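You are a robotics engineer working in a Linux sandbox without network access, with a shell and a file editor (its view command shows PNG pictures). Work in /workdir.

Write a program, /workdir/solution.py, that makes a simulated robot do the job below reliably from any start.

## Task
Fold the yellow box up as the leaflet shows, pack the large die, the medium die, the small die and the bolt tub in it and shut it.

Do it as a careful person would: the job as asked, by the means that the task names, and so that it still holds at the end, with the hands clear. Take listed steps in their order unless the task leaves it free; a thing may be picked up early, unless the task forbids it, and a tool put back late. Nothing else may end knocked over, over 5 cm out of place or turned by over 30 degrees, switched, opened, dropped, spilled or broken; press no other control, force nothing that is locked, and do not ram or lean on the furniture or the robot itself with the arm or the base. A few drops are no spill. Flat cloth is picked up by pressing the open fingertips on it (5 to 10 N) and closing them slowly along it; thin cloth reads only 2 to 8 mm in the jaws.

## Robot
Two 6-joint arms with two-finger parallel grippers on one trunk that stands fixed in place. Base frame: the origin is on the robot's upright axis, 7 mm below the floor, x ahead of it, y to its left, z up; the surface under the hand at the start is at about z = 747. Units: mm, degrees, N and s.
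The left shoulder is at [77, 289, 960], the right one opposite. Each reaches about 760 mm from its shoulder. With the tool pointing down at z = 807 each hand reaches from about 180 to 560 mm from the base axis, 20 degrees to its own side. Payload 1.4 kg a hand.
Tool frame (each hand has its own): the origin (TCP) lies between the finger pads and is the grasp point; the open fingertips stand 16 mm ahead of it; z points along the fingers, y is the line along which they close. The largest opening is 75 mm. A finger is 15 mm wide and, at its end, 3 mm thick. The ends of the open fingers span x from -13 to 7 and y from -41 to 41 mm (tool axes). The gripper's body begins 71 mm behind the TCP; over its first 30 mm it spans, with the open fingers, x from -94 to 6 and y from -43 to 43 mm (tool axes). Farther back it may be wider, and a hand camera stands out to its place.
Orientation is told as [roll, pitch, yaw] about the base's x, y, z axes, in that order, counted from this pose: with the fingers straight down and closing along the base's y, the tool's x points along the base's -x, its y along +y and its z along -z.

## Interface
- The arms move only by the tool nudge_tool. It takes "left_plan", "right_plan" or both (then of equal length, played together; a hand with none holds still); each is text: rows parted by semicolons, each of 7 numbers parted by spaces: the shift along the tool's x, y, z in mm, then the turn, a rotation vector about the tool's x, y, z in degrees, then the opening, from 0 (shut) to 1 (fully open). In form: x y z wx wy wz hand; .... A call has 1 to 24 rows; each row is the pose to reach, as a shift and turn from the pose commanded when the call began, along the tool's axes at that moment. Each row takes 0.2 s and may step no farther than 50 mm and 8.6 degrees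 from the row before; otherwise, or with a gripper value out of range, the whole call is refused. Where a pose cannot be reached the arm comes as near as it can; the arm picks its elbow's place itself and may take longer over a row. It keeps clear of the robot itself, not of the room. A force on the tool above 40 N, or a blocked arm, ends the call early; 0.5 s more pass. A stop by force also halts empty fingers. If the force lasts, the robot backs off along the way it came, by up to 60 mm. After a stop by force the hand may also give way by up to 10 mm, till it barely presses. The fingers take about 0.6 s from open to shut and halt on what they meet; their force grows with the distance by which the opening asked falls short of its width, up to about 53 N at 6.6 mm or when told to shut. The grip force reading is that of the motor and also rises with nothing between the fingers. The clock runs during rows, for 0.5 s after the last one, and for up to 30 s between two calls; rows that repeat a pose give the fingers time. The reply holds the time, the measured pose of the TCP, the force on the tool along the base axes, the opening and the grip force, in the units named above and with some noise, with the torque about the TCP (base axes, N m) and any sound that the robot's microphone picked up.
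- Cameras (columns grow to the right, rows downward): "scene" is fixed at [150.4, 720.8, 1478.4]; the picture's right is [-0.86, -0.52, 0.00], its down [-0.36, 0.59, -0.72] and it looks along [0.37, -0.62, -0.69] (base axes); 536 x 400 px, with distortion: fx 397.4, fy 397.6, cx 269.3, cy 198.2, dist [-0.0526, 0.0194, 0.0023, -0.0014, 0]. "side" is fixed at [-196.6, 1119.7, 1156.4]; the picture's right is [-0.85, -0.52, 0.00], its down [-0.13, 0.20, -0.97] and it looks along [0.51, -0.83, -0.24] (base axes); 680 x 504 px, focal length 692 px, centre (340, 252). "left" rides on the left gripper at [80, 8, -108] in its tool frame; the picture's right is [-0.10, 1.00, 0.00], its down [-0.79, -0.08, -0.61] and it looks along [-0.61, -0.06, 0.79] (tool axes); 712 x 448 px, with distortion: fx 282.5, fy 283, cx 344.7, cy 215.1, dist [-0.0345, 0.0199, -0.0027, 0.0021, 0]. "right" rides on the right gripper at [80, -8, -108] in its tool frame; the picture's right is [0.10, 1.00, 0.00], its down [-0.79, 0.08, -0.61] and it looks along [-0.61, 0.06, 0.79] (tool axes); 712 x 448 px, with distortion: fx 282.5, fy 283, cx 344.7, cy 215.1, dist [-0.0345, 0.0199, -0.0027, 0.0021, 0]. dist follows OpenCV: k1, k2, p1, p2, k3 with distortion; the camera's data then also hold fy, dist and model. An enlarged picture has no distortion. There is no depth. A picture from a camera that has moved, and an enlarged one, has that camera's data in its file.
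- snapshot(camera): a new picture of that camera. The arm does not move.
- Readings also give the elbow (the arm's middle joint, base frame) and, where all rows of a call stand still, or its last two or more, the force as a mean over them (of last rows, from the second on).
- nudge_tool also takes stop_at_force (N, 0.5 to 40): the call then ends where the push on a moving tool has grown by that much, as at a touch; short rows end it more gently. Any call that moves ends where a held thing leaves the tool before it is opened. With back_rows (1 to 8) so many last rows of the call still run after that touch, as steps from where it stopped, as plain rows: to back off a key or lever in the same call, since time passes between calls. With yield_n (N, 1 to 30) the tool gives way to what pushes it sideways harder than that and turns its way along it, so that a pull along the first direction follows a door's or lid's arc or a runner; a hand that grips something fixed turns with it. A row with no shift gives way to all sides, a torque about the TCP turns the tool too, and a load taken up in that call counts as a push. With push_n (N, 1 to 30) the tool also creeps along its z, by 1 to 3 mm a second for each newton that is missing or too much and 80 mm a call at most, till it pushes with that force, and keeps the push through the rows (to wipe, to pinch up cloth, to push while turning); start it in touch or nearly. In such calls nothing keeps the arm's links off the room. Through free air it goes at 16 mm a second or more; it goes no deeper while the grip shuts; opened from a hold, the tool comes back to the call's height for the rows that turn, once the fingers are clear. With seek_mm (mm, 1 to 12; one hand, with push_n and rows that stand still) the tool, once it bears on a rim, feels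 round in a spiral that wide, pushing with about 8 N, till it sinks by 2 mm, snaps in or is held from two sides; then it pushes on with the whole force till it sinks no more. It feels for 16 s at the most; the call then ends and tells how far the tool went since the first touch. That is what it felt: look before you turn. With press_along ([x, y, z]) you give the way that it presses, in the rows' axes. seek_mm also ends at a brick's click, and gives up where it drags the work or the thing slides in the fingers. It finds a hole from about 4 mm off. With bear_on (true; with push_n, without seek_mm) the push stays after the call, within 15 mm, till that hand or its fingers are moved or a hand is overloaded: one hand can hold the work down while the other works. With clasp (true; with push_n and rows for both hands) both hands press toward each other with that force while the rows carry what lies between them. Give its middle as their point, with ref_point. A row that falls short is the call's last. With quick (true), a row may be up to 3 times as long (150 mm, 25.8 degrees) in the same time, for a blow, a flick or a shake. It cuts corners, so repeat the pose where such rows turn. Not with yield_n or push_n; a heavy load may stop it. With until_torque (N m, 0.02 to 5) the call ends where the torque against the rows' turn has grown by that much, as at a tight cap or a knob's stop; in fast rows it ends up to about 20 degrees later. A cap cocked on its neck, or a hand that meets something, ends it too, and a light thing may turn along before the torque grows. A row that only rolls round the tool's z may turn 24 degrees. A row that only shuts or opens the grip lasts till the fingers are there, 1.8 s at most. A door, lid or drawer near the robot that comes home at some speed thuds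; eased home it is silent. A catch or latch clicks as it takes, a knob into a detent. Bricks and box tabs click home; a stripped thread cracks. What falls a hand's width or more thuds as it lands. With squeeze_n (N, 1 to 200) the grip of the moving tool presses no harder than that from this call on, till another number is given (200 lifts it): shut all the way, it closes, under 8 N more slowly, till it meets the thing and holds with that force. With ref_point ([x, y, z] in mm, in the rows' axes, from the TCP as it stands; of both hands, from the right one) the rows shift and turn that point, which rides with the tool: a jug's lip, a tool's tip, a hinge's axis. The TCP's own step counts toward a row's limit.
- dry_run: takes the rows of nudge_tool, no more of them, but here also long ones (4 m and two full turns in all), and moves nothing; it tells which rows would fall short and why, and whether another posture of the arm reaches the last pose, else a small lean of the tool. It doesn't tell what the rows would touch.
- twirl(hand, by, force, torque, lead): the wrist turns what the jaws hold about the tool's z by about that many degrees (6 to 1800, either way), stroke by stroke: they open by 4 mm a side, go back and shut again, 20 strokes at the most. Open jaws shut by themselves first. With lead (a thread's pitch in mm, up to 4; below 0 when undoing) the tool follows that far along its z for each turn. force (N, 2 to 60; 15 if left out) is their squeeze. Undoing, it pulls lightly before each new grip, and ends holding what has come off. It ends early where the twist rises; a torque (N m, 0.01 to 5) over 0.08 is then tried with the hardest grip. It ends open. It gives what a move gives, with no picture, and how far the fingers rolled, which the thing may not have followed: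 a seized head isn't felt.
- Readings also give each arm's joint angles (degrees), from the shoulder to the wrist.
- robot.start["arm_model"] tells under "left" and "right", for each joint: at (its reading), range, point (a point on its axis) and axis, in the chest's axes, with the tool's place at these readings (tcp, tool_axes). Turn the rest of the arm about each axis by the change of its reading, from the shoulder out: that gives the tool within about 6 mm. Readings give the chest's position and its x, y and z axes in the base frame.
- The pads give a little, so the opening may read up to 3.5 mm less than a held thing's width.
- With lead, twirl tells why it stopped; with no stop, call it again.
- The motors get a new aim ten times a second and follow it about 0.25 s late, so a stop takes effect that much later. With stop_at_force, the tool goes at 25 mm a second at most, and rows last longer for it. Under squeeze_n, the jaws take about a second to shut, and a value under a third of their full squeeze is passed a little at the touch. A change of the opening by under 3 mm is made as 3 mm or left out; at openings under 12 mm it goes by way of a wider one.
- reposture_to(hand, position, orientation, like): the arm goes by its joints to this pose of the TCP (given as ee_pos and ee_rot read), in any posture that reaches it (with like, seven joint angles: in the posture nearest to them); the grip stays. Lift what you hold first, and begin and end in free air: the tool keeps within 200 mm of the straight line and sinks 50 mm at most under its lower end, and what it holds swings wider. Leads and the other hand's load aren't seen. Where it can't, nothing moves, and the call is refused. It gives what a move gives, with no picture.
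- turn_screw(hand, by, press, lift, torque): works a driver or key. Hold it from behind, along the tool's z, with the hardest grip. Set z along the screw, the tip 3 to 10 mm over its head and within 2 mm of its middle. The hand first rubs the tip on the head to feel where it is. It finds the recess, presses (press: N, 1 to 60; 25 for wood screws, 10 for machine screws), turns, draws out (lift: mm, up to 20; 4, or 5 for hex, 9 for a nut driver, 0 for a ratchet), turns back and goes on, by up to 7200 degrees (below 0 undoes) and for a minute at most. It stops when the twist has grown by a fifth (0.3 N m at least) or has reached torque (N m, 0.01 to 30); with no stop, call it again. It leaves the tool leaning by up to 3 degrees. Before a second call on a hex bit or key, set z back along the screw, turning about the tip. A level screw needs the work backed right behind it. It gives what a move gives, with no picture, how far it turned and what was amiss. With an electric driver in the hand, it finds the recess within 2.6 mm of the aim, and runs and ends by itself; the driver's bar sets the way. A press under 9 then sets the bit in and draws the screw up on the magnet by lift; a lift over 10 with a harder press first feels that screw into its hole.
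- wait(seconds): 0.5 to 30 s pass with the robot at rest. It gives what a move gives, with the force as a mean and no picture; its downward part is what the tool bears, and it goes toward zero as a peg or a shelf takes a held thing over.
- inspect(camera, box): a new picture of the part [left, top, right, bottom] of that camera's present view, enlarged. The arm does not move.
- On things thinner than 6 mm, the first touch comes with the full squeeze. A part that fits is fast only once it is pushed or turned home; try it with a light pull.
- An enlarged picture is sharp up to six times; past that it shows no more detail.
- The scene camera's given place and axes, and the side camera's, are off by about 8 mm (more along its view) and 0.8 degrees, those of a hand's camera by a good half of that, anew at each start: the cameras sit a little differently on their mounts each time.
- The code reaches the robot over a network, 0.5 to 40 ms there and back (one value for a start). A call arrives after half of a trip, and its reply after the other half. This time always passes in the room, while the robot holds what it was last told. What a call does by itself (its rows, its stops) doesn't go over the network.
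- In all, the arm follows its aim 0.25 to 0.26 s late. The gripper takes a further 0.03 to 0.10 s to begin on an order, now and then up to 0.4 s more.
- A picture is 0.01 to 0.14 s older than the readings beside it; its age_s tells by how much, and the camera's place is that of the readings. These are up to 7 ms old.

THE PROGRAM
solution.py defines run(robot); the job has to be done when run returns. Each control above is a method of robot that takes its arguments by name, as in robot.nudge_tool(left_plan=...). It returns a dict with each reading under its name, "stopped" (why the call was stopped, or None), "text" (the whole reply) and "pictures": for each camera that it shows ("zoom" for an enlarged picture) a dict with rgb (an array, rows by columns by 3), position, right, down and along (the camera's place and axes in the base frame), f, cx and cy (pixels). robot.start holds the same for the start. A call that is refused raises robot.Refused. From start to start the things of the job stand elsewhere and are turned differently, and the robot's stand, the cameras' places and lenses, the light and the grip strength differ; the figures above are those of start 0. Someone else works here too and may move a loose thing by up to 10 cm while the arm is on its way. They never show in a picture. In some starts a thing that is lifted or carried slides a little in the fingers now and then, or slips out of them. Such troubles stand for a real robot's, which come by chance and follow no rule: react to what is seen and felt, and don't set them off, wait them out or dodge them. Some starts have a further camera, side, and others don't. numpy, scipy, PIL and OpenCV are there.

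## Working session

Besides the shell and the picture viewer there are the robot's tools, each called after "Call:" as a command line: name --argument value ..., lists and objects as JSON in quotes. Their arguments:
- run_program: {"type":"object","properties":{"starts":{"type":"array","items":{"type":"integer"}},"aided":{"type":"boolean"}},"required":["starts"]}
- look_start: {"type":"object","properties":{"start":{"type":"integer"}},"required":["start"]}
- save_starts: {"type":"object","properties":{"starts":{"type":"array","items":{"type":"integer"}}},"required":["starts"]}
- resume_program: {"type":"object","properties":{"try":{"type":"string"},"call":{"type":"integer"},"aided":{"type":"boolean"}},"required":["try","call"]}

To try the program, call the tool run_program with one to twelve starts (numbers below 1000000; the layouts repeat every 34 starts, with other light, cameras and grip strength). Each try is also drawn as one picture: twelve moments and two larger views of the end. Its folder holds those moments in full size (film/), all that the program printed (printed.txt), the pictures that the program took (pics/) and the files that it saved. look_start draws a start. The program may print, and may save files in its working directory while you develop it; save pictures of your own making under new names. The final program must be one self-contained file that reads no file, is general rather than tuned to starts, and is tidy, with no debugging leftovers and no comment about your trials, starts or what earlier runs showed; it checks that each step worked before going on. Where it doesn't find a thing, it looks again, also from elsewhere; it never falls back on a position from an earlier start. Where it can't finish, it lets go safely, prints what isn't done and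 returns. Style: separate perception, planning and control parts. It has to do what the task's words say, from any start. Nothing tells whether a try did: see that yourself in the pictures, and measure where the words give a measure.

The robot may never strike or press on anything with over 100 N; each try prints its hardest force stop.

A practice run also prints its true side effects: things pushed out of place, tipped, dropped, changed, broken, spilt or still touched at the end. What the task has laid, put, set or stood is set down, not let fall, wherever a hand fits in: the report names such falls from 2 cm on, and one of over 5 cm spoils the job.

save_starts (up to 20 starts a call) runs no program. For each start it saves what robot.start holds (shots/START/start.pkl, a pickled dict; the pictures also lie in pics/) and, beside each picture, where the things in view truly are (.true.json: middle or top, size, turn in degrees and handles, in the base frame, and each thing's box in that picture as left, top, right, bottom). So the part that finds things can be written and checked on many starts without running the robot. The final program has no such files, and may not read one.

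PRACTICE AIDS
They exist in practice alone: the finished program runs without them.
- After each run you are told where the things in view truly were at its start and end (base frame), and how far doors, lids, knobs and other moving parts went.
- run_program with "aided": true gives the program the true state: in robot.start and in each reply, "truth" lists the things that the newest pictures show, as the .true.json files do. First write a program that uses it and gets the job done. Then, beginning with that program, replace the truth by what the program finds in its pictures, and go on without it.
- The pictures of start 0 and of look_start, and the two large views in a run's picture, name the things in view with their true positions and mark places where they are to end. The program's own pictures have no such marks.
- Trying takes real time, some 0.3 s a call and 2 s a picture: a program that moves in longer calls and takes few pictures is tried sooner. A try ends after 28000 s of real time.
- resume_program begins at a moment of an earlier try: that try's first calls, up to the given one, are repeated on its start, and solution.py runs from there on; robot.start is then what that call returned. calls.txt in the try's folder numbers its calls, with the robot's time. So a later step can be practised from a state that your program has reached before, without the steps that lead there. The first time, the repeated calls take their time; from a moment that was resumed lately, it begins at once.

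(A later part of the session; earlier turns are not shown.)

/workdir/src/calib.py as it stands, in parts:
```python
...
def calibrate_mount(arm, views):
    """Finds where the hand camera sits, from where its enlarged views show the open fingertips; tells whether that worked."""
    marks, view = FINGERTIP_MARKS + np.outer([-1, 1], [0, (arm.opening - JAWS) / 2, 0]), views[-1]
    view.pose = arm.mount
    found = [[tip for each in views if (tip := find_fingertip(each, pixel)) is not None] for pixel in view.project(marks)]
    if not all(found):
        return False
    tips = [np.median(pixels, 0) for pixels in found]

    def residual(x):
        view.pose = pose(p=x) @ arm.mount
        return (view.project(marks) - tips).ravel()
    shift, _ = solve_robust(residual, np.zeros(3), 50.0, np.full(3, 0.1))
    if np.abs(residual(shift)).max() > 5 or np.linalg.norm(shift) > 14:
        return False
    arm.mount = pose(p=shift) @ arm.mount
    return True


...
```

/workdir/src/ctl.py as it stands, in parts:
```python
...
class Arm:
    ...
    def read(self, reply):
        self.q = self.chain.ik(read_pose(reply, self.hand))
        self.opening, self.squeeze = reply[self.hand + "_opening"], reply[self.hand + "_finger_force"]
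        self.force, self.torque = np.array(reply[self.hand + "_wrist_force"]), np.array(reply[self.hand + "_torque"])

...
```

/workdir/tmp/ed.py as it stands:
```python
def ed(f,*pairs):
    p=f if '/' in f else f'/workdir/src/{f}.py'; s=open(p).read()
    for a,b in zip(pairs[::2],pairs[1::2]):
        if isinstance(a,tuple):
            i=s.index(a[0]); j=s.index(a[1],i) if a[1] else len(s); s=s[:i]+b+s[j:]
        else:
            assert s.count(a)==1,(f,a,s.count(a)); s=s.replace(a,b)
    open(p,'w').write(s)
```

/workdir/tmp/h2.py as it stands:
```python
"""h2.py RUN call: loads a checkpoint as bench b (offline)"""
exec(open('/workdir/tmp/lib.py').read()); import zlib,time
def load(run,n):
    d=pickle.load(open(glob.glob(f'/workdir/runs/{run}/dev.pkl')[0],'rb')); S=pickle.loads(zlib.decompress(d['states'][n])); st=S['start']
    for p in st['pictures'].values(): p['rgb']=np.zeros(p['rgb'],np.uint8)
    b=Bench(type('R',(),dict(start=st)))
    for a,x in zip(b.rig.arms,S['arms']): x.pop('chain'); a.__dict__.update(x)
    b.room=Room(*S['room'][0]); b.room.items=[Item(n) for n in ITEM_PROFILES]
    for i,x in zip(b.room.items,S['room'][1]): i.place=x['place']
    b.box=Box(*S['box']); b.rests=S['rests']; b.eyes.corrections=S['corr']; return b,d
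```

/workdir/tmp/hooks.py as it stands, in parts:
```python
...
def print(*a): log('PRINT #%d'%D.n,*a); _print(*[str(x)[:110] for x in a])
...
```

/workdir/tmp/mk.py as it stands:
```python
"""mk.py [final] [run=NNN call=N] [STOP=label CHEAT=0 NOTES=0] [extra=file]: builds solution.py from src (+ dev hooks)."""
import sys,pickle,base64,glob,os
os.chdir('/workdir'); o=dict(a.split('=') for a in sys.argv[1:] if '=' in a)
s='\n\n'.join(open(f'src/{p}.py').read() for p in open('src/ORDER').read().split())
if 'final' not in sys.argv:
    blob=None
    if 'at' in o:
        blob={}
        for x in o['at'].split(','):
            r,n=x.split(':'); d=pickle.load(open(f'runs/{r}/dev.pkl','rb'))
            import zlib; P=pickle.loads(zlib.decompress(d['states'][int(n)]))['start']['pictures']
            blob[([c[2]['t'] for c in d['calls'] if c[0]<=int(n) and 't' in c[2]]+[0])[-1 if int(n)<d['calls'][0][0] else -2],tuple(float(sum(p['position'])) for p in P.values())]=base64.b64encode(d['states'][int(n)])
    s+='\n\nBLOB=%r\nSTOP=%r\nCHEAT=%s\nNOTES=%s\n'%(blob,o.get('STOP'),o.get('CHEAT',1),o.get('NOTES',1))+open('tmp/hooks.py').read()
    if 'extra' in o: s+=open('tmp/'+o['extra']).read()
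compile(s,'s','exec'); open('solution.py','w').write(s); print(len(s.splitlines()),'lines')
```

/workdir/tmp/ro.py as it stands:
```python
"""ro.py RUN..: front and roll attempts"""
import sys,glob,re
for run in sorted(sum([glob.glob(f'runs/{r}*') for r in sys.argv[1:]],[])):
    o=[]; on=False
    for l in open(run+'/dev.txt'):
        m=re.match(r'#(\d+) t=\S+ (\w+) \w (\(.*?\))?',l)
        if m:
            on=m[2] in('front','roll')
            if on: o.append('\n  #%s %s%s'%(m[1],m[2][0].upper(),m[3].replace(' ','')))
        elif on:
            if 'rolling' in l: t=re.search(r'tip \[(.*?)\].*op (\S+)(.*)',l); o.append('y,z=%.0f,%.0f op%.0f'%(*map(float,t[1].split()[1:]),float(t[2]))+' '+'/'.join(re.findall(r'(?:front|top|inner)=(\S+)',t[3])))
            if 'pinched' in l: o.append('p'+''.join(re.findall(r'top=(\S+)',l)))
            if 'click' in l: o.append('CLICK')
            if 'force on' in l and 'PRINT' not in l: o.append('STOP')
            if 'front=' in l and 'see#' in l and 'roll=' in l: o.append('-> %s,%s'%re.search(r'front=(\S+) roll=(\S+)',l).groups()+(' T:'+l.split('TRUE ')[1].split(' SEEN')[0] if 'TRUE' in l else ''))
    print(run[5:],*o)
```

```bash
cd /workdir && cat > tmp/e.py <<'E'
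exec(open('tmp/ed.py').read())
ed('calib','> 5 or np.linalg.norm(shift) > 14','> 9 or np.linalg.norm(shift) > 30')
E
python tmp/e.py; python - <<'E'
import pickle
for r in (72,80):
    print(r,list(pickle.load(open(f'/workdir/runs/132_start{r}/dev.pkl','rb'))['states']))
E
python tmp/lg.py 132_start72 440 | cut -c1-170 | head -70; python tmp/lg.py 132_start80 400 | cut -c1-170| head -40
```

```text
72 [54, 72, 82, 92, 101, 111, 121, 136, 145, 154, 165, 175, 185, 195, 202, 218, 237, 250, 275, 291, 307, 323, 330, 346, 361, 379, 398, 430, 445, 461, 475, 542, 561]
80 [56, 70, 82, 107, 118, 146, 161, 171, 198, 209, 219, 229, 239, 249, 277, 289, 299, 306, 322, 346, 371, 394, 417, 426, 442, 459, 475, 490, 508, 538, 553, 570]
== 132_start72 
#445 roll r:
   rolling#456 tip [ 16.9 -58.   39.3] dev [-3.1  1.  11. ] op 44.6 front=83 top=3 inner=110 ns=84 fs=84 51,75
#461 roll r:
   rolling#470 tip [ 18.4 -14.6  73. ] dev [-1.6 23.6 18.4] op 73.8 front=84 top=34 inner=68 ns=82 47,84
#475 roll r:
   rolling#491 tip [ 16.  -56.6  25.4] dev [-4.   2.4 -2.9] op 37.8 front=90 top=35 inner=101 ns=84 fs=84
   pinched#496 tip [ 15.6 -71.5  14.1] dev [-4.4 -2.3 -4.4] op 8.7 front=90 top=63 inner=116 ns=88 fs=88
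   pinched#501 tip [ 16.7 -72.   11.1] dev [-3.3 -2.8 -7.4] op 8.7 front=90 top=66 inner=114 fs=88
   pinched#506 tip [ 16.6 -72.3  11.1] dev [-3.4 -3.1 -7.5] op 8.7 front=90 top=67 inner=113 fs=88
   pinched#511 tip [ 15.8 -72.6  10.2] dev [-4.2 -3.5 -8.3] op 8.7 front=90 top=68 inner=112 fs=88
   pinched#516 tip [ 15.1 -73.    7.5] dev [ -4.9  -3.9 -11.1] op 8.7 front=90 top=69 inner=111 fs=88
   pinched#521 tip [ 16.1 -73.3   9.5] dev [-3.9 -4.2 -9. ] op 8.7 front=90 top=69 inner=111 fs=88
   pinched#526 tip [ 16.3 -73.6   8.6] dev [ -3.7  -4.5 -10. ] op 8.7 front=90 top=70 inner=110 fs=88
   pinched#531 tip [ 17.5 -74.   10.3] dev [-2.5 -4.8 -8.3] op 8.7 front=90 top=69 inner=111 fs=88
   pinched#536 tip [ 17.2 -74.2  10.9] dev [-2.8 -5.  -7.7] op 8.7 front=90 top=70 inner=110 fs=88 45,100 [#541 moved 5/1 front=52(seen 45)]
#542 roll r:  [#549 front=52(seen 45)]
   rolling#556 tip [ 16.9 -53.4  47.3] dev [-3.1  5.6 19. ] op 39.1 front=92 top=23 inner=78 nfe=104 ffe=107 48,101
PRINT #561 Not done: the roll does not fold
END #567 t=1173 wall 1211
== 132_start80 
#433 carry l to (460,80,30)
#442 front r: 0,45 2,46 2,46 2,45
   [519]  stopped in row 23 (left hand): the force on the tool passed its limit 
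PRINT #519 Trying again: stopped in row 23 (left hand): the force on the tool passed its limit at 42 N (the readings are from after the stop); the commanded pose is now t
  examined#532 top=44 ns=78 nfe=85 nbe=88 fs=82 ffe=80 fbe=90
   find#534 1 ['s2', 'm1', 'l2', 'b1']
   find#536 2 ['m9', 'l5', 's1', 'b1']
   find#538 3 ['m9', 'l5', 's1', 'b2']
#538 front r: 3,46 3,49
PRINT #570 Not done: the front does not fold
END #576 t=1276 wall 1197
```

```bash
cd /workdir && python tmp/mk.py at=132_start72:475,132_start72:542,132_start80:459 CHEAT=0 STOP=near_wing
```

```text
2606 lines
```

Call:
resume_program --try "132_start72" --call 475 --aided true

```text
start 72: the program ran to its end; ended at 1203 s after 97 calls; force stops 1, the hardest at 40 N; side effects: none; picture: runs/133_start72/film.png
truly, at the start (base frame, mm): yellow box middle [429.0, 81.0, 745.0], turned 18.0 degrees; large die middle [612.0, -105.0, 760.0], turned 111.0 degrees; yellow box inside top [428.0, 82.0, 747.0], turned 18.0 degrees; medium die middle [350.0, -98.0, 759.0], turned 103.0 degrees; small die middle [351.0, -180.0, 758.0], turned -103.0 degrees; bolt tub middle [507.0, -184.0, 759.0], turned -66.0 degrees; yellow box left back ear middle [294.0, 137.0, 745.0], turned to 0.0 degrees (shut 90.0, open 0.0); yellow box left side middle [324.0, 46.0, 745.0], turned to -0.0 degrees (shut 90.0, open 0.0); yellow box back wall middle [399.0, 172.0, 745.0], turned to -0.0 degrees (shut 90.0, open 0.0); yellow box left lid wing middle [275.0, 230.0, 745.0], turned to 0.0 degrees (shut 90.0, open 0.0); yellow box lid middle [371.0, 258.0, 745.0], turned to 0.0 degrees (shut 90.0, open 0.0); yellow box left front ear middle [354.0, -46.0, 745.0], turned to -0.0 degrees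 (shut 90.0, open 0.0); yellow box front wall middle [459.0, -10.0, 745.0], turned to -0.0 degrees (shut 90.0, open 0.0); yellow box right back ear middle [504.0, 206.0, 745.0], turned to 0.0 degrees (shut 90.0, open 0.0); yellow box lid flap middle [344.0, 340.0, 745.0], turned to 0.0 degrees (shut 90.0, open 0.0); yellow box right side middle [534.0, 115.0, 745.0], turned to 0.0 degrees (shut 90.0, open 0.0)
truly, at the end (base frame, mm): yellow box middle [381.0, 68.0, 745.0], turned -2.0 degrees; large die middle [612.0, -105.0, 760.0], turned 111.0 degrees; yellow box inside top [381.0, 70.0, 747.0], turned -2.0 degrees; medium die middle [350.0, -98.0, 759.0], turned 103.0 degrees; small die middle [351.0, -180.0, 758.0], turned -103.0 degrees; bolt tub middle [507.0, -184.0, 759.0], turned -66.0 degrees; yellow box wall top middle [379.0, -1.0, 794.0], turned to 80.9 degrees (shut 90.0, open 0.0); yellow box left back ear middle [324.0, 137.0, 770.0], turned to 91.6 degrees (shut 90.0, open 0.0); yellow box inner wall middle [379.0, 3.0, 771.0], turned to 98.1 degrees (shut 90.0, open 0.0); yellow box front wall middle [379.0, -4.0, 770.0], turned to 89.5 degrees (shut 90.0, open 0.0); yellow box right front ear middle [436.0, -3.0, 770.0], turned to 89.6 degrees (shut 90.0, open 0.0); yellow box back wall middle [385.0, 164.0, 745.0], turned to 0.0 degrees (shut 90.0, open 0.0); yellow box right back ear middle [444.0, 133.0, 770.0], turned to 91.5 degrees (shut 90.0, open 0.0); yellow box left front ear middle [321.0, 2.0, 770.0], turned to 89.6 degrees (shut 90.0, open 0.0); yellow box left side middle [294.0, 71.0, 770.0], turned to 89.0 degrees (shut 90.0, open 0.0); yellow box right side middle [468.0, 65.0, 770.0], turned to 89.0 degrees (shut 90.0, open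 0.0)
truly, parts that move: yellow box left back ear turns from 90 (shut) to 0 (open) degrees: 0 at the start, -23.5 to 165.3 on the way, 91.6 at the end; yellow box left side turns from 90 (shut) to 0 (open) degrees: -0 at the start, -0 to 145.5 on the way, 89 at the end; yellow box back wall turns from 90 (shut) to 0 (open) degrees: -0 at the start, -0.9 to 1.4 on the way, 0 at the end; yellow box left lid wing turns from 90 (shut) to 0 (open) degrees: 0 at the start, 0 to 0.2 on the way, 0.2 at the end; yellow box lid turns from 90 (shut) to 0 (open) degrees: 0 at the start, 0 to 0.1 on the way, -0 at the end; yellow box left front ear turns from 90 (shut) to 0 (open) degrees: -0 at the start, -23.5 to 162.9 on the way, 89.6 at the end; yellow box front wall turns from 90 (shut) to 0 (open) degrees: -0 at the start, -6.5 to 91.2 on the way, 89.5 at the end; yellow box right back ear turns from 90 (shut) to 0 (open) degrees: 0 at the start, -21.4 to 164.8 on the way, 91.5 at the end
Trying again: right hand misses [405.  11. 774.] by 7 at [ 42.  78.  26.  86. 101.  45.]
```

Call:
resume_program --try "132_start80" --call 459 --aided true

```text
start 80: the program ran to its end; ended at 1473 s after 214 calls; force stops 4, the hardest at 45 N; side effects: none; picture: runs/134_start80/film.png
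truly, at the start (base frame, mm): yellow box middle [395.0, 254.0, 741.0], turned -3.0 degrees; large die middle [540.0, -135.0, 756.0], turned 143.0 degrees; yellow box inside top [395.0, 255.0, 743.0], turned -3.0 degrees; medium die middle [334.0, 40.0, 755.0], turned 6.0 degrees; small die middle [411.0, -119.0, 754.0], turned -93.0 degrees; bolt tub middle [296.0, -226.0, 755.0], turned 148.0 degrees; yellow box front wall middle [390.0, 158.0, 741.0], turned to -0.0 degrees (shut 90.0, open 0.0); yellow box wall top middle [388.0, 131.0, 741.0], turned to 0.0 degrees (shut 90.0, open 0.0); yellow box left side middle [284.0, 260.0, 741.0], turned to -0.0 degrees (shut 90.0, open 0.0); yellow box left front ear middle [279.0, 162.0, 741.0], turned to -0.0 degrees (shut 90.0, open 0.0); yellow box inner wall middle [387.0, 104.0, 741.0], turned to 0.0 degrees (shut 90.0, open 0.0); yellow box back wall middle [400.0, 349.0, 741.0], turned to -0.0 degrees (shut 90.0, open 0.0); yellow box right side middle [505.0, 248.0, 741.0], turned to 0.0 degrees (shut 90.0, open 0.0); yellow box right front ear middle [500.0, 151.0, 741.0], turned to -0.0 degrees (shut 90.0, open 0.0); yellow box left back ear middle [290.0, 355.0, 741.0], turned to 0.0 degrees (shut 90.0, open 0.0); yellow box right back ear middle [510.0, 343.0, 741.0], turned to 0.0 degrees (shut 90.0, open 0.0)
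truly, at the end (base frame, mm): yellow box middle [475.0, 30.0, 741.0], turned 11.0 degrees; large die middle [540.0, -135.0, 756.0], turned 143.0 degrees; yellow box inside top [474.0, 31.0, 743.0], turned 11.0 degrees; medium die middle [351.0, -20.0, 755.0], turned -66.0 degrees; small die middle [411.0, -119.0, 754.0], turned -93.0 degrees; bolt tub middle [296.0, -226.0, 755.0], turned 148.0 degrees; yellow box wall top middle [487.0, -38.0, 789.0], turned to 89.4 degrees (shut 90.0, open 0.0); yellow box left back ear middle [403.0, 86.0, 765.0], turned to 88.6 degrees (shut 90.0, open 0.0); yellow box inner wall middle [487.0, -34.0, 766.0], turned to 89.8 degrees (shut 90.0, open 0.0); yellow box front wall middle [488.0, -41.0, 765.0], turned to 89.4 degrees (shut 90.0, open 0.0); yellow box back wall middle [457.0, 124.0, 741.0], turned to 0.0 degrees (shut 90.0, open 0.0); yellow box left front ear middle [431.0, -48.0, 766.0], turned to 89.6 degrees (shut 90.0, open 0.0); yellow box right back ear middle [521.0, 107.0, 765.0], turned to 91.3 degrees (shut 90.0, open 0.0); yellow box right front ear middle [544.0, -27.0, 766.0], turned to 89.6 degrees (shut 90.0, open 0.0); yellow box left side middle [389.0, 14.0, 765.0], turned to 89.3 degrees (shut 90.0, open 0.0); yellow box lid middle [441.0, 213.0, 741.0], turned to -0.0 degrees (shut 90.0, open 0.0)
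truly, parts that move: yellow box front wall turns from 90 (shut) to 0 (open) degrees: -0 at the start, -6.7 to 90.5 on the way, 89.4 at the end; yellow box wall top turns from 90 (shut) to 0 (open) degrees: 0 at the start, -0.3 to 97.6 on the way, 89.4 at the end; yellow box left side turns from 90 (shut) to 0 (open) degrees: -0 at the start, -0 to 148.2 on the way, 89.3 at the end; yellow box left front ear turns from 90 (shut) to 0 (open) degrees: -0 at the start, -28.1 to 163.3 on the way, 89.6 at the end; yellow box inner wall turns from 90 (shut) to 0 (open) degrees: 0 at the start, -1.9 to 108.2 on the way, 89.8 at the end; yellow box back wall turns from 90 (shut) to 0 (open) degrees: -0 at the start, -1.3 to 2.1 on the way, 0 at the end; yellow box right side turns from 90 (shut) to 0 (open) degrees: 0 at the start, 0 to 146 on the way, 89.3 at the end; yellow box right front ear turns from 90 (shut) to 0 (open) degrees: -0 at the start, -20.7 to 148.1 on the way, 89.6 at the end
```

```bash
cd /workdir && python tmp/lg.py 133 | cut -c1-170; python tmp/lg.py 134 | cut -c1-170
```

```text
== 133_start72 
#476 roll r:
   rolling#488 tip [ 12.6 -71.5   2.7] dev [ -7.4   3.2 -13.5] op 46.5 front=86 top=48 inner=99 fs=89
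   pinched#493 tip [ 14.7 -71.7  10.7] dev [-5.3 -2.5 -6.8] op 8.7 front=90 top=66 inner=114 fs=89
   pinched#498 tip [ 16.6 -72.3   8.6] dev [-3.4 -3.1 -8.9] op 8.7 front=90 top=68 inner=112 fs=88
   pinched#503 tip [ 17.5 -72.8   8.9] dev [-2.5 -3.7 -8.6] op 8.7 front=90 top=69 inner=111 fs=88
   pinched#509 tip [ 18.4 -72.8   9.8] dev [-1.6 -2.6 -7.7] op 9.3 front=91 top=71 inner=109 fs=88
   pinched#515 tip [ 18.6 -73.5   8.7] dev [-1.4 -3.4 -8.8] op 9.3 front=91 top=72 inner=109 fs=88
   pinched#521 tip [ 18.6 -74.   11.7] dev [-1.4 -2.7 -5.8] op 10.2 front=91 top=75 inner=105 fs=89
   pinched#527 tip [ 18.5 -73.8  10.7] dev [-1.5 -2.6 -6.8] op 10.2 front=91 top=77 inner=104 fs=89
PRINT #531 Trying again: right hand misses [405.  11. 774.] by 7 at [ 42.  78.  26.  86. 101.  45.]  [#542 moved 5/0 front=90(seen 50) top=74(seen 15) inner=105(seen 72) 
  examined#542 front=51 top=15 inner=71 ns=88 nfe=88 nbe=90 fs=86 ffe=86 fbe=93 WAS ns=76
   find#544 1 ['m4', 's181', 'l396', 'b1']
   find#546 2 ['s3', 'l5', 'm3', 'b2']
#546 roll r:  [#552 front=90(seen 51) top=74(seen 15) inner=105(seen 71)]
   rolling#556 tip [ -0.5 -85.    2.7] dev [-20.5 -10.  -14.4] op 45.6 front=90 top=74 inner=105 fs=88
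   [561] click, click 
   pinched#561 tip [ 15.6 -71.   10.3] dev [-4.4 -1.8 -8.2] op 8.7 front=90 top=82 inner=98 fs=89
   pinched#566 tip [ 15.9 -71.7  10.3] dev [-4.1 -2.6 -8.2] op 8.7 front=90 top=84 inner=97 fs=89
END #572 t=1202 wall 916
== 134_start80 
#460 front r: 1,31 1,30 1,29 1,28 2,44 5,47 39,39
   find#573 1 ['m1', 's2', 'l2', 'b1']
   find#575 2 ['m9', 'l6', 's6', 'b1']
   find#577 3 ['m7', 's6', 'l5', 'b3']
#577 carry r to (460,60,20)
   settle#586 r [7.0, 7.1, 6.5, 3.2, 1.6]
#589 roll r:
   rolling#599 tip [-27.9 -69.2  31.6] dev [ -7.9  -8.1 -13.8] op 40.6 front=85 top=91 inner=20 nfe=98 fs=90 80,127 [#603 moved 4/0 front=46(seen 80) top=48(seen 8) inner
  examined#611 front=74 top=20 ns=84 nfe=87 nbe=87 fs=84 ffe=80 fbe=88
   find#613 1 ['s2', 'l2', 'm1', 'b1']
   find#615 2 ['m9', 'l5', 's6', 'b1']
   find#617 3 ['m7', 'l5', 's6', 'b2']
#617 carry r to (475,20,10)  [#628 front=45(seen 72) top=48(seen 19) inner=8(seen 1)]
#628 roll r:  [#633 front=45(seen 70) POSE OFF 4.1/0.3]
   rolling#637 tip [-27.4 -76.4  39.6] dev [ -7.4 -14.6  -6.2] op 38.3 front=63 top=93 inner=18 back=0 fs=90 ffe=88 52,54 [#641 top=51(seen 11) inner=8(seen 43)]
#642 roll r:
   rolling#652 tip [-38.1 -71.2  -0.9] dev [-18.1  -4.9 -24. ] op 45.5 front=90 top=98 inner=53 back=0 fs=90
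   pinched#657 tip [-31.6 -69.1  11.8] dev [-11.6   0.1  -6.7] op 8.9 front=90 top=72 inner=108 back=0 fs=88
   [662] click, click 
   pinched#662 tip [-27.1 -71.    6.5] dev [ -7.1  -1.9 -12.1] op 8.6 front=90 top=86 inner=95 back=0 fs=89
   pinched#667 tip [-27.2 -72.4   5.9] dev [ -7.1  -3.3 -12.6] op 8.6 front=90 top=91 inner=90 back=0 fs=89  [#672 moved 6/1]
END #673 t=1473 wall 1342
```

```bash
cd /workdir && python tmp/ro.py 132 131 130 | cut -c1-200; cat tmp/fr.py; grep -n "front r" runs/134_start80/dev.txt
```

```text
130_start37 
  #400 F(-15,-1,10) -> 3,47 T:top=42 inner=1 
  #420 F(-15,-1,10) -> 29,43 
  #455 R(0,-1,0) y,z=-71,37 op41 82/92/15 -> 48,50 T:front=44 
  #477 R(0,-1,0) y,z=-62,30 op47 91/83/20 -> 51,58 
  #500 R(0,-1,0) y,z=-74,3 op46 89/97/60 p72 CLICK p89 p94
130_start40 
  #386 F(-15,-1,20) -> 26,44 -> 25,45 
  #437 R(0,-1,0) y,z=-68,32 op43 91/88 -> 50,60 
  #454 R(0,-1,0) y,z=-70,2 op46 90/98/54 p74 CLICK p85 p90
130_start48 
  #430 F(0,-1,20) -> -0,4 
  #446 F(-15,-1,20) -> 41,20 T:front=36 top=26 inner=1 
  #481 R(0,-1,10) y,z=-71,38 op38 91/82 -> 56,37 T:front=50 top=42 inner=5 ns=82 
  #499 R(0,-1,10) y,z=-73,4 op39 90/98/59 p71 p75 CLICK p87 p91
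130_start52 
  #445 F(0,-1,0) -> 31,31 
  #463 R(0,-1,0) y,z=-75,10 op39 90/98/59 p85 p72 CLICK p88 p93
130_start61 
  #326 F(-15,-1,20) 
  #370 F(0,-1,20) -> 35,25 
  #404 R(0,-1,10) y,z=-76,9 op38 90/98/59 p85 p70 p78 CLICK p92 p94
130_start64
131_start37
132_start68 
  #417 F(0,-1,20) -> 6,28 
  #434 F(-15,-1,20) -> 37,28 T:nbe=90 
  #468 R(0,-1,0) y,z=-70,36 op38 91/85/14 -> 50,46 
  #483 R(0,-1,0) STOP 
  #517 R(0,-1,10) y,z=-58,39 op45 80/9/107 -> 50,77 
  #530 R(0,-1,10) y,z=-86,0 op46 89/67/104 p74 p74 CLICK p82 p85
132_start70 
  #413 F(15,-1,0) -> -1,5 
  #435 F(15,-1,0) -> 31,31 
  #454 R(20,-1,0) y,z=-77,10 op38 89/95/65 p72 p76 CLICK p86 p90
132_start72 
  #330 F(-15,-1,20) -> 2,-2 
  #346 F(-15,-1,20) -> 33,30 
  #379 R(20,-1,0) y,z=-72,34 op38 91/88/27 -> 60,50 T:front=50 top=50 inner=26 ns=82 
  #398 R(20,-1,0) STOP 
  #430 R(20,-1,10) y,z=-60,38 op45 80/6/107 -> 46,83 T:front=50 
  #445 R(20,-1,10) y,z=-58,39 op45 83/3/110 -> 51,75 
  #461 R(20,-1,10) y,z=-15,73 op74 84/34/68 -> 47,84 T:ns=82 
  #475 R(20,-1,10) y,z=-57,25 op38 90/35/101 p63 p66 p67 p68 p69 p69 p70 p69 p70 -> 45,100 T:front=52 nfe=85 
  #542 R(20,-1,10) y,z=-53,47 op39 92/23/78 -> 48,101 T:front=53
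132_start73 
  #368 F(0,1,10) -> 1,12 
  #388 F(0,1,10) -> 39,19 
  #407 R(0,-1,0) y,z=-74,42 op39 94/64/13 -> 54,32 T:ns=82 
  #427 R(0,-1,0) y,z=-76,2 op38 89/97/62 p71 p78 CLICK p91 p94
132_start75 
  #375 F(0,-1,0) -> 0,12 
  #396 F(0,-1,0) -> 38,19 
  #415 R(0,-1,0) y,z=-77,38 op38 91/30/85 -> 50,60 
  #431 R(0,-1,0) y,z=-67,2 op47 89/33/107 p37 p66 p72 p76 CLICK p80 p88
132_start76 
  #333 F(-15,-1,0) -> 30,30 
  #351 R(0,-1,0) y,z=-74,9 op38 89/97/62 p73 CLICK p86 p92
132_start77 
  #396 F(0,-1,10) -> -0,5 
  #416 F(0,-1,10) -> 40,21 
  #434 R(-20,-1,10) STOP 
  #471 R(0,-1,20) y,z=-72,28 op40 91/88/26 p74 CLICK p86 p91
132_start78 
  #365 F(0,-1,0) -> -0,7 
  #384 F(0,-1,0) -> 37,24 
  #401 R(0,-1,0) y,z=-73,34 op38 91/89/14 -> 50,50 
  #419 R(0,-1,0) y,z=-76,1 op44 89/96/63 p75 p78 CLICK p89 p94
132_start79
132_start80 
  #442 F(0,-1,20) -> 0,45 
  #459 F(-15,-1,20) -> 2,46 
  #475 F(-15,-1,20) -> 2,46 
  #490 F(-15,-1,20) -> 2,45 
  #508 F(0,-1,20) STOP 
  #538 F(-15,-1,20) -> 3,46 
  #553 F(-15,-1,20) -> 3,49
"""fr.py RUN:call ...: readings during front raising"""
exec(open('/workdir/tmp/h2.py').read())
for x in sys.argv[1:]:
    run,n=x.split(':'); n=int(n); d=pickle.load(open(f'/workdir/runs/{run}/dev.pkl','rb')); b,d=load(run,max(k for k in d['states'] if k<=n)); L=open(f'/workdir/runs/{run}/dev.txt').read()
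    m=re.search(r'#%d t=\S+ (\w+) (\w) (\(.*?\)).*?see#(\d+).*?see#(\d+) \S+ (\S+ \S+)'%n,L,re.S); arm=b.rig.right; h=Hinge('front',*eval(m[3]),b.box); print(x,m[3],m[6]); o=[]
    for k,f,r in d['calls']:
        if int(m[4])<k<int(m[5]) and f=='nudge_tool':
            arm.read(r); (p,l)=h.place_of(arm,1); F=h.frame[:3,:3].T@arm.force
            o.append('%d (%.0f,%.0f) l%.0f F%.0f,%.0f'%(k,*p,l,F[0],F[2]))
    print('  '+' | '.join(o[1:8]))
2:#460 t=1044/881 front r (-15, -1, 20) pin [ 0. 42.] tilt 30
5:#476 t=1077/915 front r (-15, -1, 20) pin [ 0. 42.] tilt 30
8:#492 t=1108/948 front r (-15, -1, 20) pin [ 0. 42.] tilt 30
11:#509 t=1139/980 front r (-15, -1, 20) pin [ 0. 42.] tilt 30
14:#524 t=1169/1010 front r (0, -1, 20) pin [ 0. 58.] tilt 20
17:#539 t=1195/1039 front r (0, -1, 20) pin [ 0. 58.] tilt 20
20:#553 t=1217/1065 front r (0, -1, 20) pin [ 0. 58.] tilt 20
```

```bash
cd /workdir && cat src/blank.py | head -60; sed -n 1,60p src/shape.py
```

```text
CARD = 3.0


def mirrored(half):
    return half + [(-x, y) for x, y in reversed(half)]


def blank_panels():
    """name -> (parent, point on the crease, axis that folds it up, outline), all in the flat blank."""
    panels = {
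        "floor": (None, (0, 0), (1, 0), mirrored([(86.5, -71.5), (86.5, 71.5)])),
        "front": ("floor", (0, -71.5), (-1, 0), mirrored([(88, -119.6), (88, -71.5)])),
        "top": ("front", (0, -119.6), (-1, 0), mirrored([(84, -126.4), (84, -119.6)])),
        "inner": ("top", (0, -126.4), (-1, 0), mirrored([(29.5, -172.7), (32, -175.6), (62.5, -175.6), (65, -172.7),
                                                          (81.1, -172.7), (84, -126.4)])),
        "back": ("floor", (0, 71.5), (1, 0), mirrored([(86.5, 71.5), (86.5, 119.6)])),
        "lid": ("back", (0, 119.6), (1, 0), mirrored([(82.8, 119.6), (82.8, 252.7)])),
        "flap": ("lid", (0, 252.7), (1, 0), mirrored([(77.7, 252.7), (65.6, 292.7)])),
    }
    one_side = {
        "side": ("floor", (86.5, 0), (0, -1), [(86.5, -68.1), (134.7, -68.1), (134.7, 68.1), (86.5, 68.1)]),
        "front_ear": ("side", (0, -68.1), (-1, 0), [(89.5, -128.3), (122.8, -128.3), (132.8, -108.2), (132.8, -68.1),
                                                    (89.5, -68.1)]),
        "back_ear": ("side", (0, 68.1), (1, 0), [(89.5, 68.1), (132.8, 68.1), (132.8, 103.9), (122.7, 123.9),
                                                 (89.5, 123.9)]),
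        "wing": ("lid", (82, 0), (0, -1), [(82, 125.5), (90.1, 127.7), (99.2, 133.8), (110.2, 147.3), (122.1, 169.7),
                                           (122.1, 230.8), (82, 246.4)]),
    }
    for label, s in (("near_", -1), ("far_", 1)):
        for name, (parent, (x, y), (ax, ay), outline) in one_side.items():
            panels[label + name] = (label + parent if parent == "side" else parent, (s * x, y), (ax, s * ay),
                                    [(s * a, b) for a, b in outline][::s])
    return panels


PANELS = blank_panels()
NAMES = list(PANELS)
SLOTS = [[(a, -67.3), (a, -62.8), (b, -62.8), (b, -67.3)] for a, b in ((29, 66), (-66, -29))]


def panel_poses(folds):
    """For each panel, what carries its points from the flat blank to where they are at these fold angles."""
    poses = {}
    for name, (parent, point, axis, _) in PANELS.items():
        R, p = rot([*axis, 0], folds.get(name, 0.0)), np.array([*point, CARD / 2])
        poses[name] = (poses[parent] if parent else np.eye(4)) @ pose(R, p - R @ p)
    return poses


def panel_map():
    """Which panel covers each half millimetre of the flat blank, counted from 1."""
    labels = np.zeros((1000, 600), np.uint8)
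    for number, panel in enumerate(PANELS.values(), 1):
        cv2.fillPoly(labels, [np.rint((np.array(panel[3]) + [150, 190]) * 32).astype(np.int32)], number, shift=4)
    return labels


PANEL_MAP = panel_map()


TRUNK_FRONT, TRUNK_TOP, SHOULDER = 183.0, 858.0, (77.0, 289.0)
FINGER_SECTIONS = ((14.5, -6, 3), (3, -15, 4.5), (-9, -26, 6.5), (-23, -43, 12), (-37, -64, 18), (-52, -90, 24))


def hand_balls(opening, hand):
    """The gripper as balls (x, y, z, radius) in the tool frame."""
    fingers = [(x, s * (opening + thick) / 2, z, thick / 2) for s in (-1, 1) for z, back, thick in FINGER_SECTIONS
               for x in np.linspace(6 - thick / 2, back + thick / 2, 2 + int(-back / 20))]
    body = [(x, y, -72, 13) for x in (-83, -58, -32, -6) for y in (-28, 0, 28)]
    motor = [(-43, 0, z, 28) for z in (-100, -125, -150, -175)]
    camera = [(x, 0, -125, 8) for x in (0, 25, 50)] + [(80, 8 if hand == "left" else -8, -120, 17)]
    return np.array(fingers + body + motor + camera, float)


def arm_balls(arm, q, opening, as_read=False):
    """Centres and radii of the balls that fill an arm: where it truly is, or where its motors read it to be."""
    chain = arm.chain
    F = chain.frames(q if as_read else q + arm.offset)
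    shoulder, elbow, wrist, swivel = (turned(F[i][..., :3, :3], chain.points[i]) + F[i][..., :3, 3] for i in (1, 2, 3, 4))
    links = [swivel, (swivel + wrist) / 2, wrist] + [wrist + (elbow - wrist) * s for s in np.linspace(0.15, 1, 7)]
    links += [elbow + (shoulder - elbow) * s for s in np.linspace(0.2, 1, 5)]
    hand, T = hand_balls(opening, arm.hand), F[-1] @ chain.tool
    centres = hand[:, :3] @ np.swapaxes(T[..., :3, :3], -1, -2) + T[..., None, :3, 3]
    return np.concatenate([centres, np.stack(links, -2)], -2), np.r_[hand[:, 3], 47, 44, 55, [45] * 12]


def trunk_clearance(balls):
    """Least gap of the balls to the trunk, and of the small ones, which make up the hand, to the shoulders."""
    centres, radii = balls
    x, y, z = np.moveaxis(centres, -1, 0)
    shoulders = np.where(radii < 40, np.hypot(x - SHOULDER[0], np.abs(y) - SHOULDER[1]) - 48, np.inf)
    return (np.minimum(np.maximum(x - TRUNK_FRONT, z - TRUNK_TOP), shoulders) - radii).min(-1)


def clearance(balls, others):
    """Least gap between each posture's balls and all the other balls."""
    (a, ra), (b, rb) = balls, others
    b, rb = b.reshape(-1, 3).astype(np.float32), np.broadcast_to(rb, b.shape[:-1]).ravel().astype(np.float32)
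    a = a.astype(np.float32)
    squared = (a * a).sum(-1)[..., None] - 2 * a @ b.T + (b * b).sum(-1)
    return ((np.sqrt(np.abs(squared)) - rb).min(-1) - ra).min(-1)


def arm_clearance(arm, q, opening, other, other_q, other_opening):
    """Gap between postures of one arm and all given postures of the other, both truly and as the robot reckons it."""
    return np.minimum(*(clearance(arm_balls(arm, q, opening, as_read), arm_balls(other, other_q, other_opening, as_read))
                        for as_read in (False, True)))


class Room:
    """A map of the table and of what stands on it, other than the box."""
    CELL = 6.0
    CORNER = np.array([0.0, -720.0])
    CELLS = np.stack(np.meshgrid(np.arange(170), np.arange(260), indexing="ij"), -1) * CELL + CORNER

    def __init__(self, level, table, fixtures):
        self.level, self.items = level, []
        self.inset = (distance_transform_edt(table) - distance_transform_edt(~table)) * self.CELL
        free = fixtures[..., None] <= np.arange(70) * self.CELL
        free[0, 0] = False
```

```bash
cd /workdir && python tmp/fr.py 134_start80:460 134_start80:476 134_start80:524 134_start80:539 134_start80:553 132_start80:442 132_start80:459 132_start68:434; sed -n 1,24p runs/134_start80/dev.txt | cut -c1-170; cat tmp/nv.py
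```

```text
134_start80:460 (-15, -1, 20) front=1 roll=31
  468 (91,24) l-15 F1,4 | 469 (90,17) l-15 F-0,2 | 470 (60,12) l-16 F0,1 | 471 (-20,69) l-18 F0,-1 | 472 (-25,68) l-17 F1,-2 | 473 (77,114) l-12 F-1,-3
134_start80:476 (-15, -1, 20) front=1 roll=30
  484 (96,17) l-15 F1,3 | 485 (100,13) l-15 F-1,2 | 486 (65,9) l-17 F0,1 | 487 (-15,70) l-18 F0,-3 | 488 (-26,71) l-17 F1,-2 | 489 (76,111) l-12 F0,-2
134_start80:524 (0, -1, 20) front=2 roll=44
  531 (103,11) l-15 F-1,2 | 532 (101,12) l-15 F-1,1 | 533 (85,6) l-15 F5,1 | 534 (-14,75) l-16 F-1,-4 | 535 (-24,75) l-17 F0,-1 | 536 (77,120) l-12 F-1,-1
134_start80:539 (0, -1, 20) front=5 roll=47
  545 (92,19) l-15 F-0,2 | 546 (90,18) l-15 F0,1 | 547 (77,16) l-15 F5,2 | 548 (-22,70) l-16 F1,-2 | 549 (-23,70) l-16 F-1,-2 | 550 (77,119) l-12 F-1,-1
134_start80:553 (0, -1, 20) front=39 roll=39
  559 (90,21) l-15 F-0,2 | 560 (88,21) l-15 F-1,0 | 561 (62,12) l-16 F2,-0 | 562 (3,65) l-12 F4,0 | 563 (3,65) l-12 F4,-0 | 564 (47,74) l-12 F0,-1 | 565 (77,118) l-12 F-1,-1
132_start80:442 (0, -1, 20) front=0 roll=45
  450 (104,9) l-10 F0,2 | 451 (109,6) l-10 F-0,2 | 452 (110,8) l-10 F0,-0 | 453 (89,-4) l-9 F16,15 | 454 (36,54) l-12 F3,-2 | 455 (-26,68) l-12 F1,-1 | 456 (76,121) l-12 F-2,1
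132_start80:459 (-15, -1, 20) front=2 roll=46
  466 (88,35) l-15 F1,3 | 467 (91,34) l-15 F-0,3 | 468 (91,34) l-15 F-1,-0 | 469 (94,31) l-15 F0,3 | 470 (-18,70) l-17 F-1,-2 | 471 (-25,70) l-17 F-0,-1 | 472 (77,114) l-12 F-0,-0
132_start68:434 (-15, -1, 20) front=37 roll=28
  442 (97,30) l-15 F0,3 | 443 (98,31) l-15 F-2,0 | 444 (99,19) l-15 F0,2 | 445 (9,83) l-16 F8,-1 | 446 (-14,83) l-16 F8,-0 | 447 (77,111) l-11 F-4,-1
  see#460 (464,82,30)  agree 0.96/176
#460 t=1044/881 front r (-15, -1, 20) pin [ 0. 42.] tilt 30
  see#466 (464,82,30)  agree 0.94/234
  see#475 (465,81,30) front=1 roll=31 agree 0.97/214
#476 t=1077/915 front r (-15, -1, 20) pin [ 0. 42.] tilt 30
  see#482 (465,81,30)  agree 0.96/244
  see#491 (466,80,30) front=1 roll=30 agree 0.98/211
#492 t=1108/948 front r (-15, -1, 20) pin [ 0. 42.] tilt 30
  see#498 (467,80,30)  agree 0.96/243 TRUE nbe=89 SEEN nbe=85
  see#508 (468,79,29) front=1 roll=29 agree 0.97/215
#509 t=1139/980 front r (-15, -1, 20) pin [ 0. 42.] tilt 30
  see#514 (468,79,29)  agree 0.96/239
  see#523 (469,78,29) front=1 roll=28 agree 0.98/211
#524 t=1169/1010 front r (0, -1, 20) pin [ 0. 58.] tilt 20
  see#529 (470,78,29)  agree 0.97/174
  see#538 (471,77,29) front=2 roll=44 agree 0.97/247
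#539 t=1195/1039 front r (0, -1, 20) pin [ 0. 58.] tilt 20
  see#543 (471,76,29)  agree 0.98/110
  see#552 (472,75,29) front=5 roll=47 agree 0.94/238
#553 t=1217/1065 front r (0, -1, 20) pin [ 0. 58.] tilt 20
  see#557 (473,75,29)  agree 0.95/105
   [564]  stopped in row 4 (right hand): the held thing left the tool; the comma
  see#567 (474,74,29) front=39 roll=39 agree 0.97/231
   find#573 1 ['m1', 's2', 'l2', 'b1']
"""nv.py width RUN:call...: pictures taken at given calls"""
exec(open('/workdir/tmp/lib.py').read()); ims=[]; W=int(sys.argv[1])
for x in sys.argv[2:]:
    run,*ns=x.split(':'); run='/workdir/runs/'+run; C=pickle.load(open(run+'/dev.pkl','rb'))['calls']; K=[c[0] for c in C if c[1] in('snapshot','inspect')]
    P=sorted(glob.glob(run+'/pics/*.png'),key=lambda f:int(os.path.basename(f).split('_')[0]))[-len(K):]
    for n in map(int,ns):
        i=np.searchsorted(K,n); im=np.array(Image.open(P[i]).convert('RGB')); s=min(W/im.shape[1],W*.8/im.shape[0]); im=cv2.resize(np.clip(im*(110/im.mean()),0,255).astype(np.uint8),None,fx=s,fy=s,interpolation=cv2.INTER_AREA); cv2.putText(im,str(K[i]),(3,16),0,.5,(255,0,0),2); ims.append(im)
        T={t['name']:t for t in [c for c in C if c[0]==K[i]][0][2].get('truth',[])}; t=T.get('yellow box',{}); print(K[i],t.get('centre'),t.get('yaw'),t.get('tilt'),end='; ')
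grid(ims,min(len(ims),1300//W))
```

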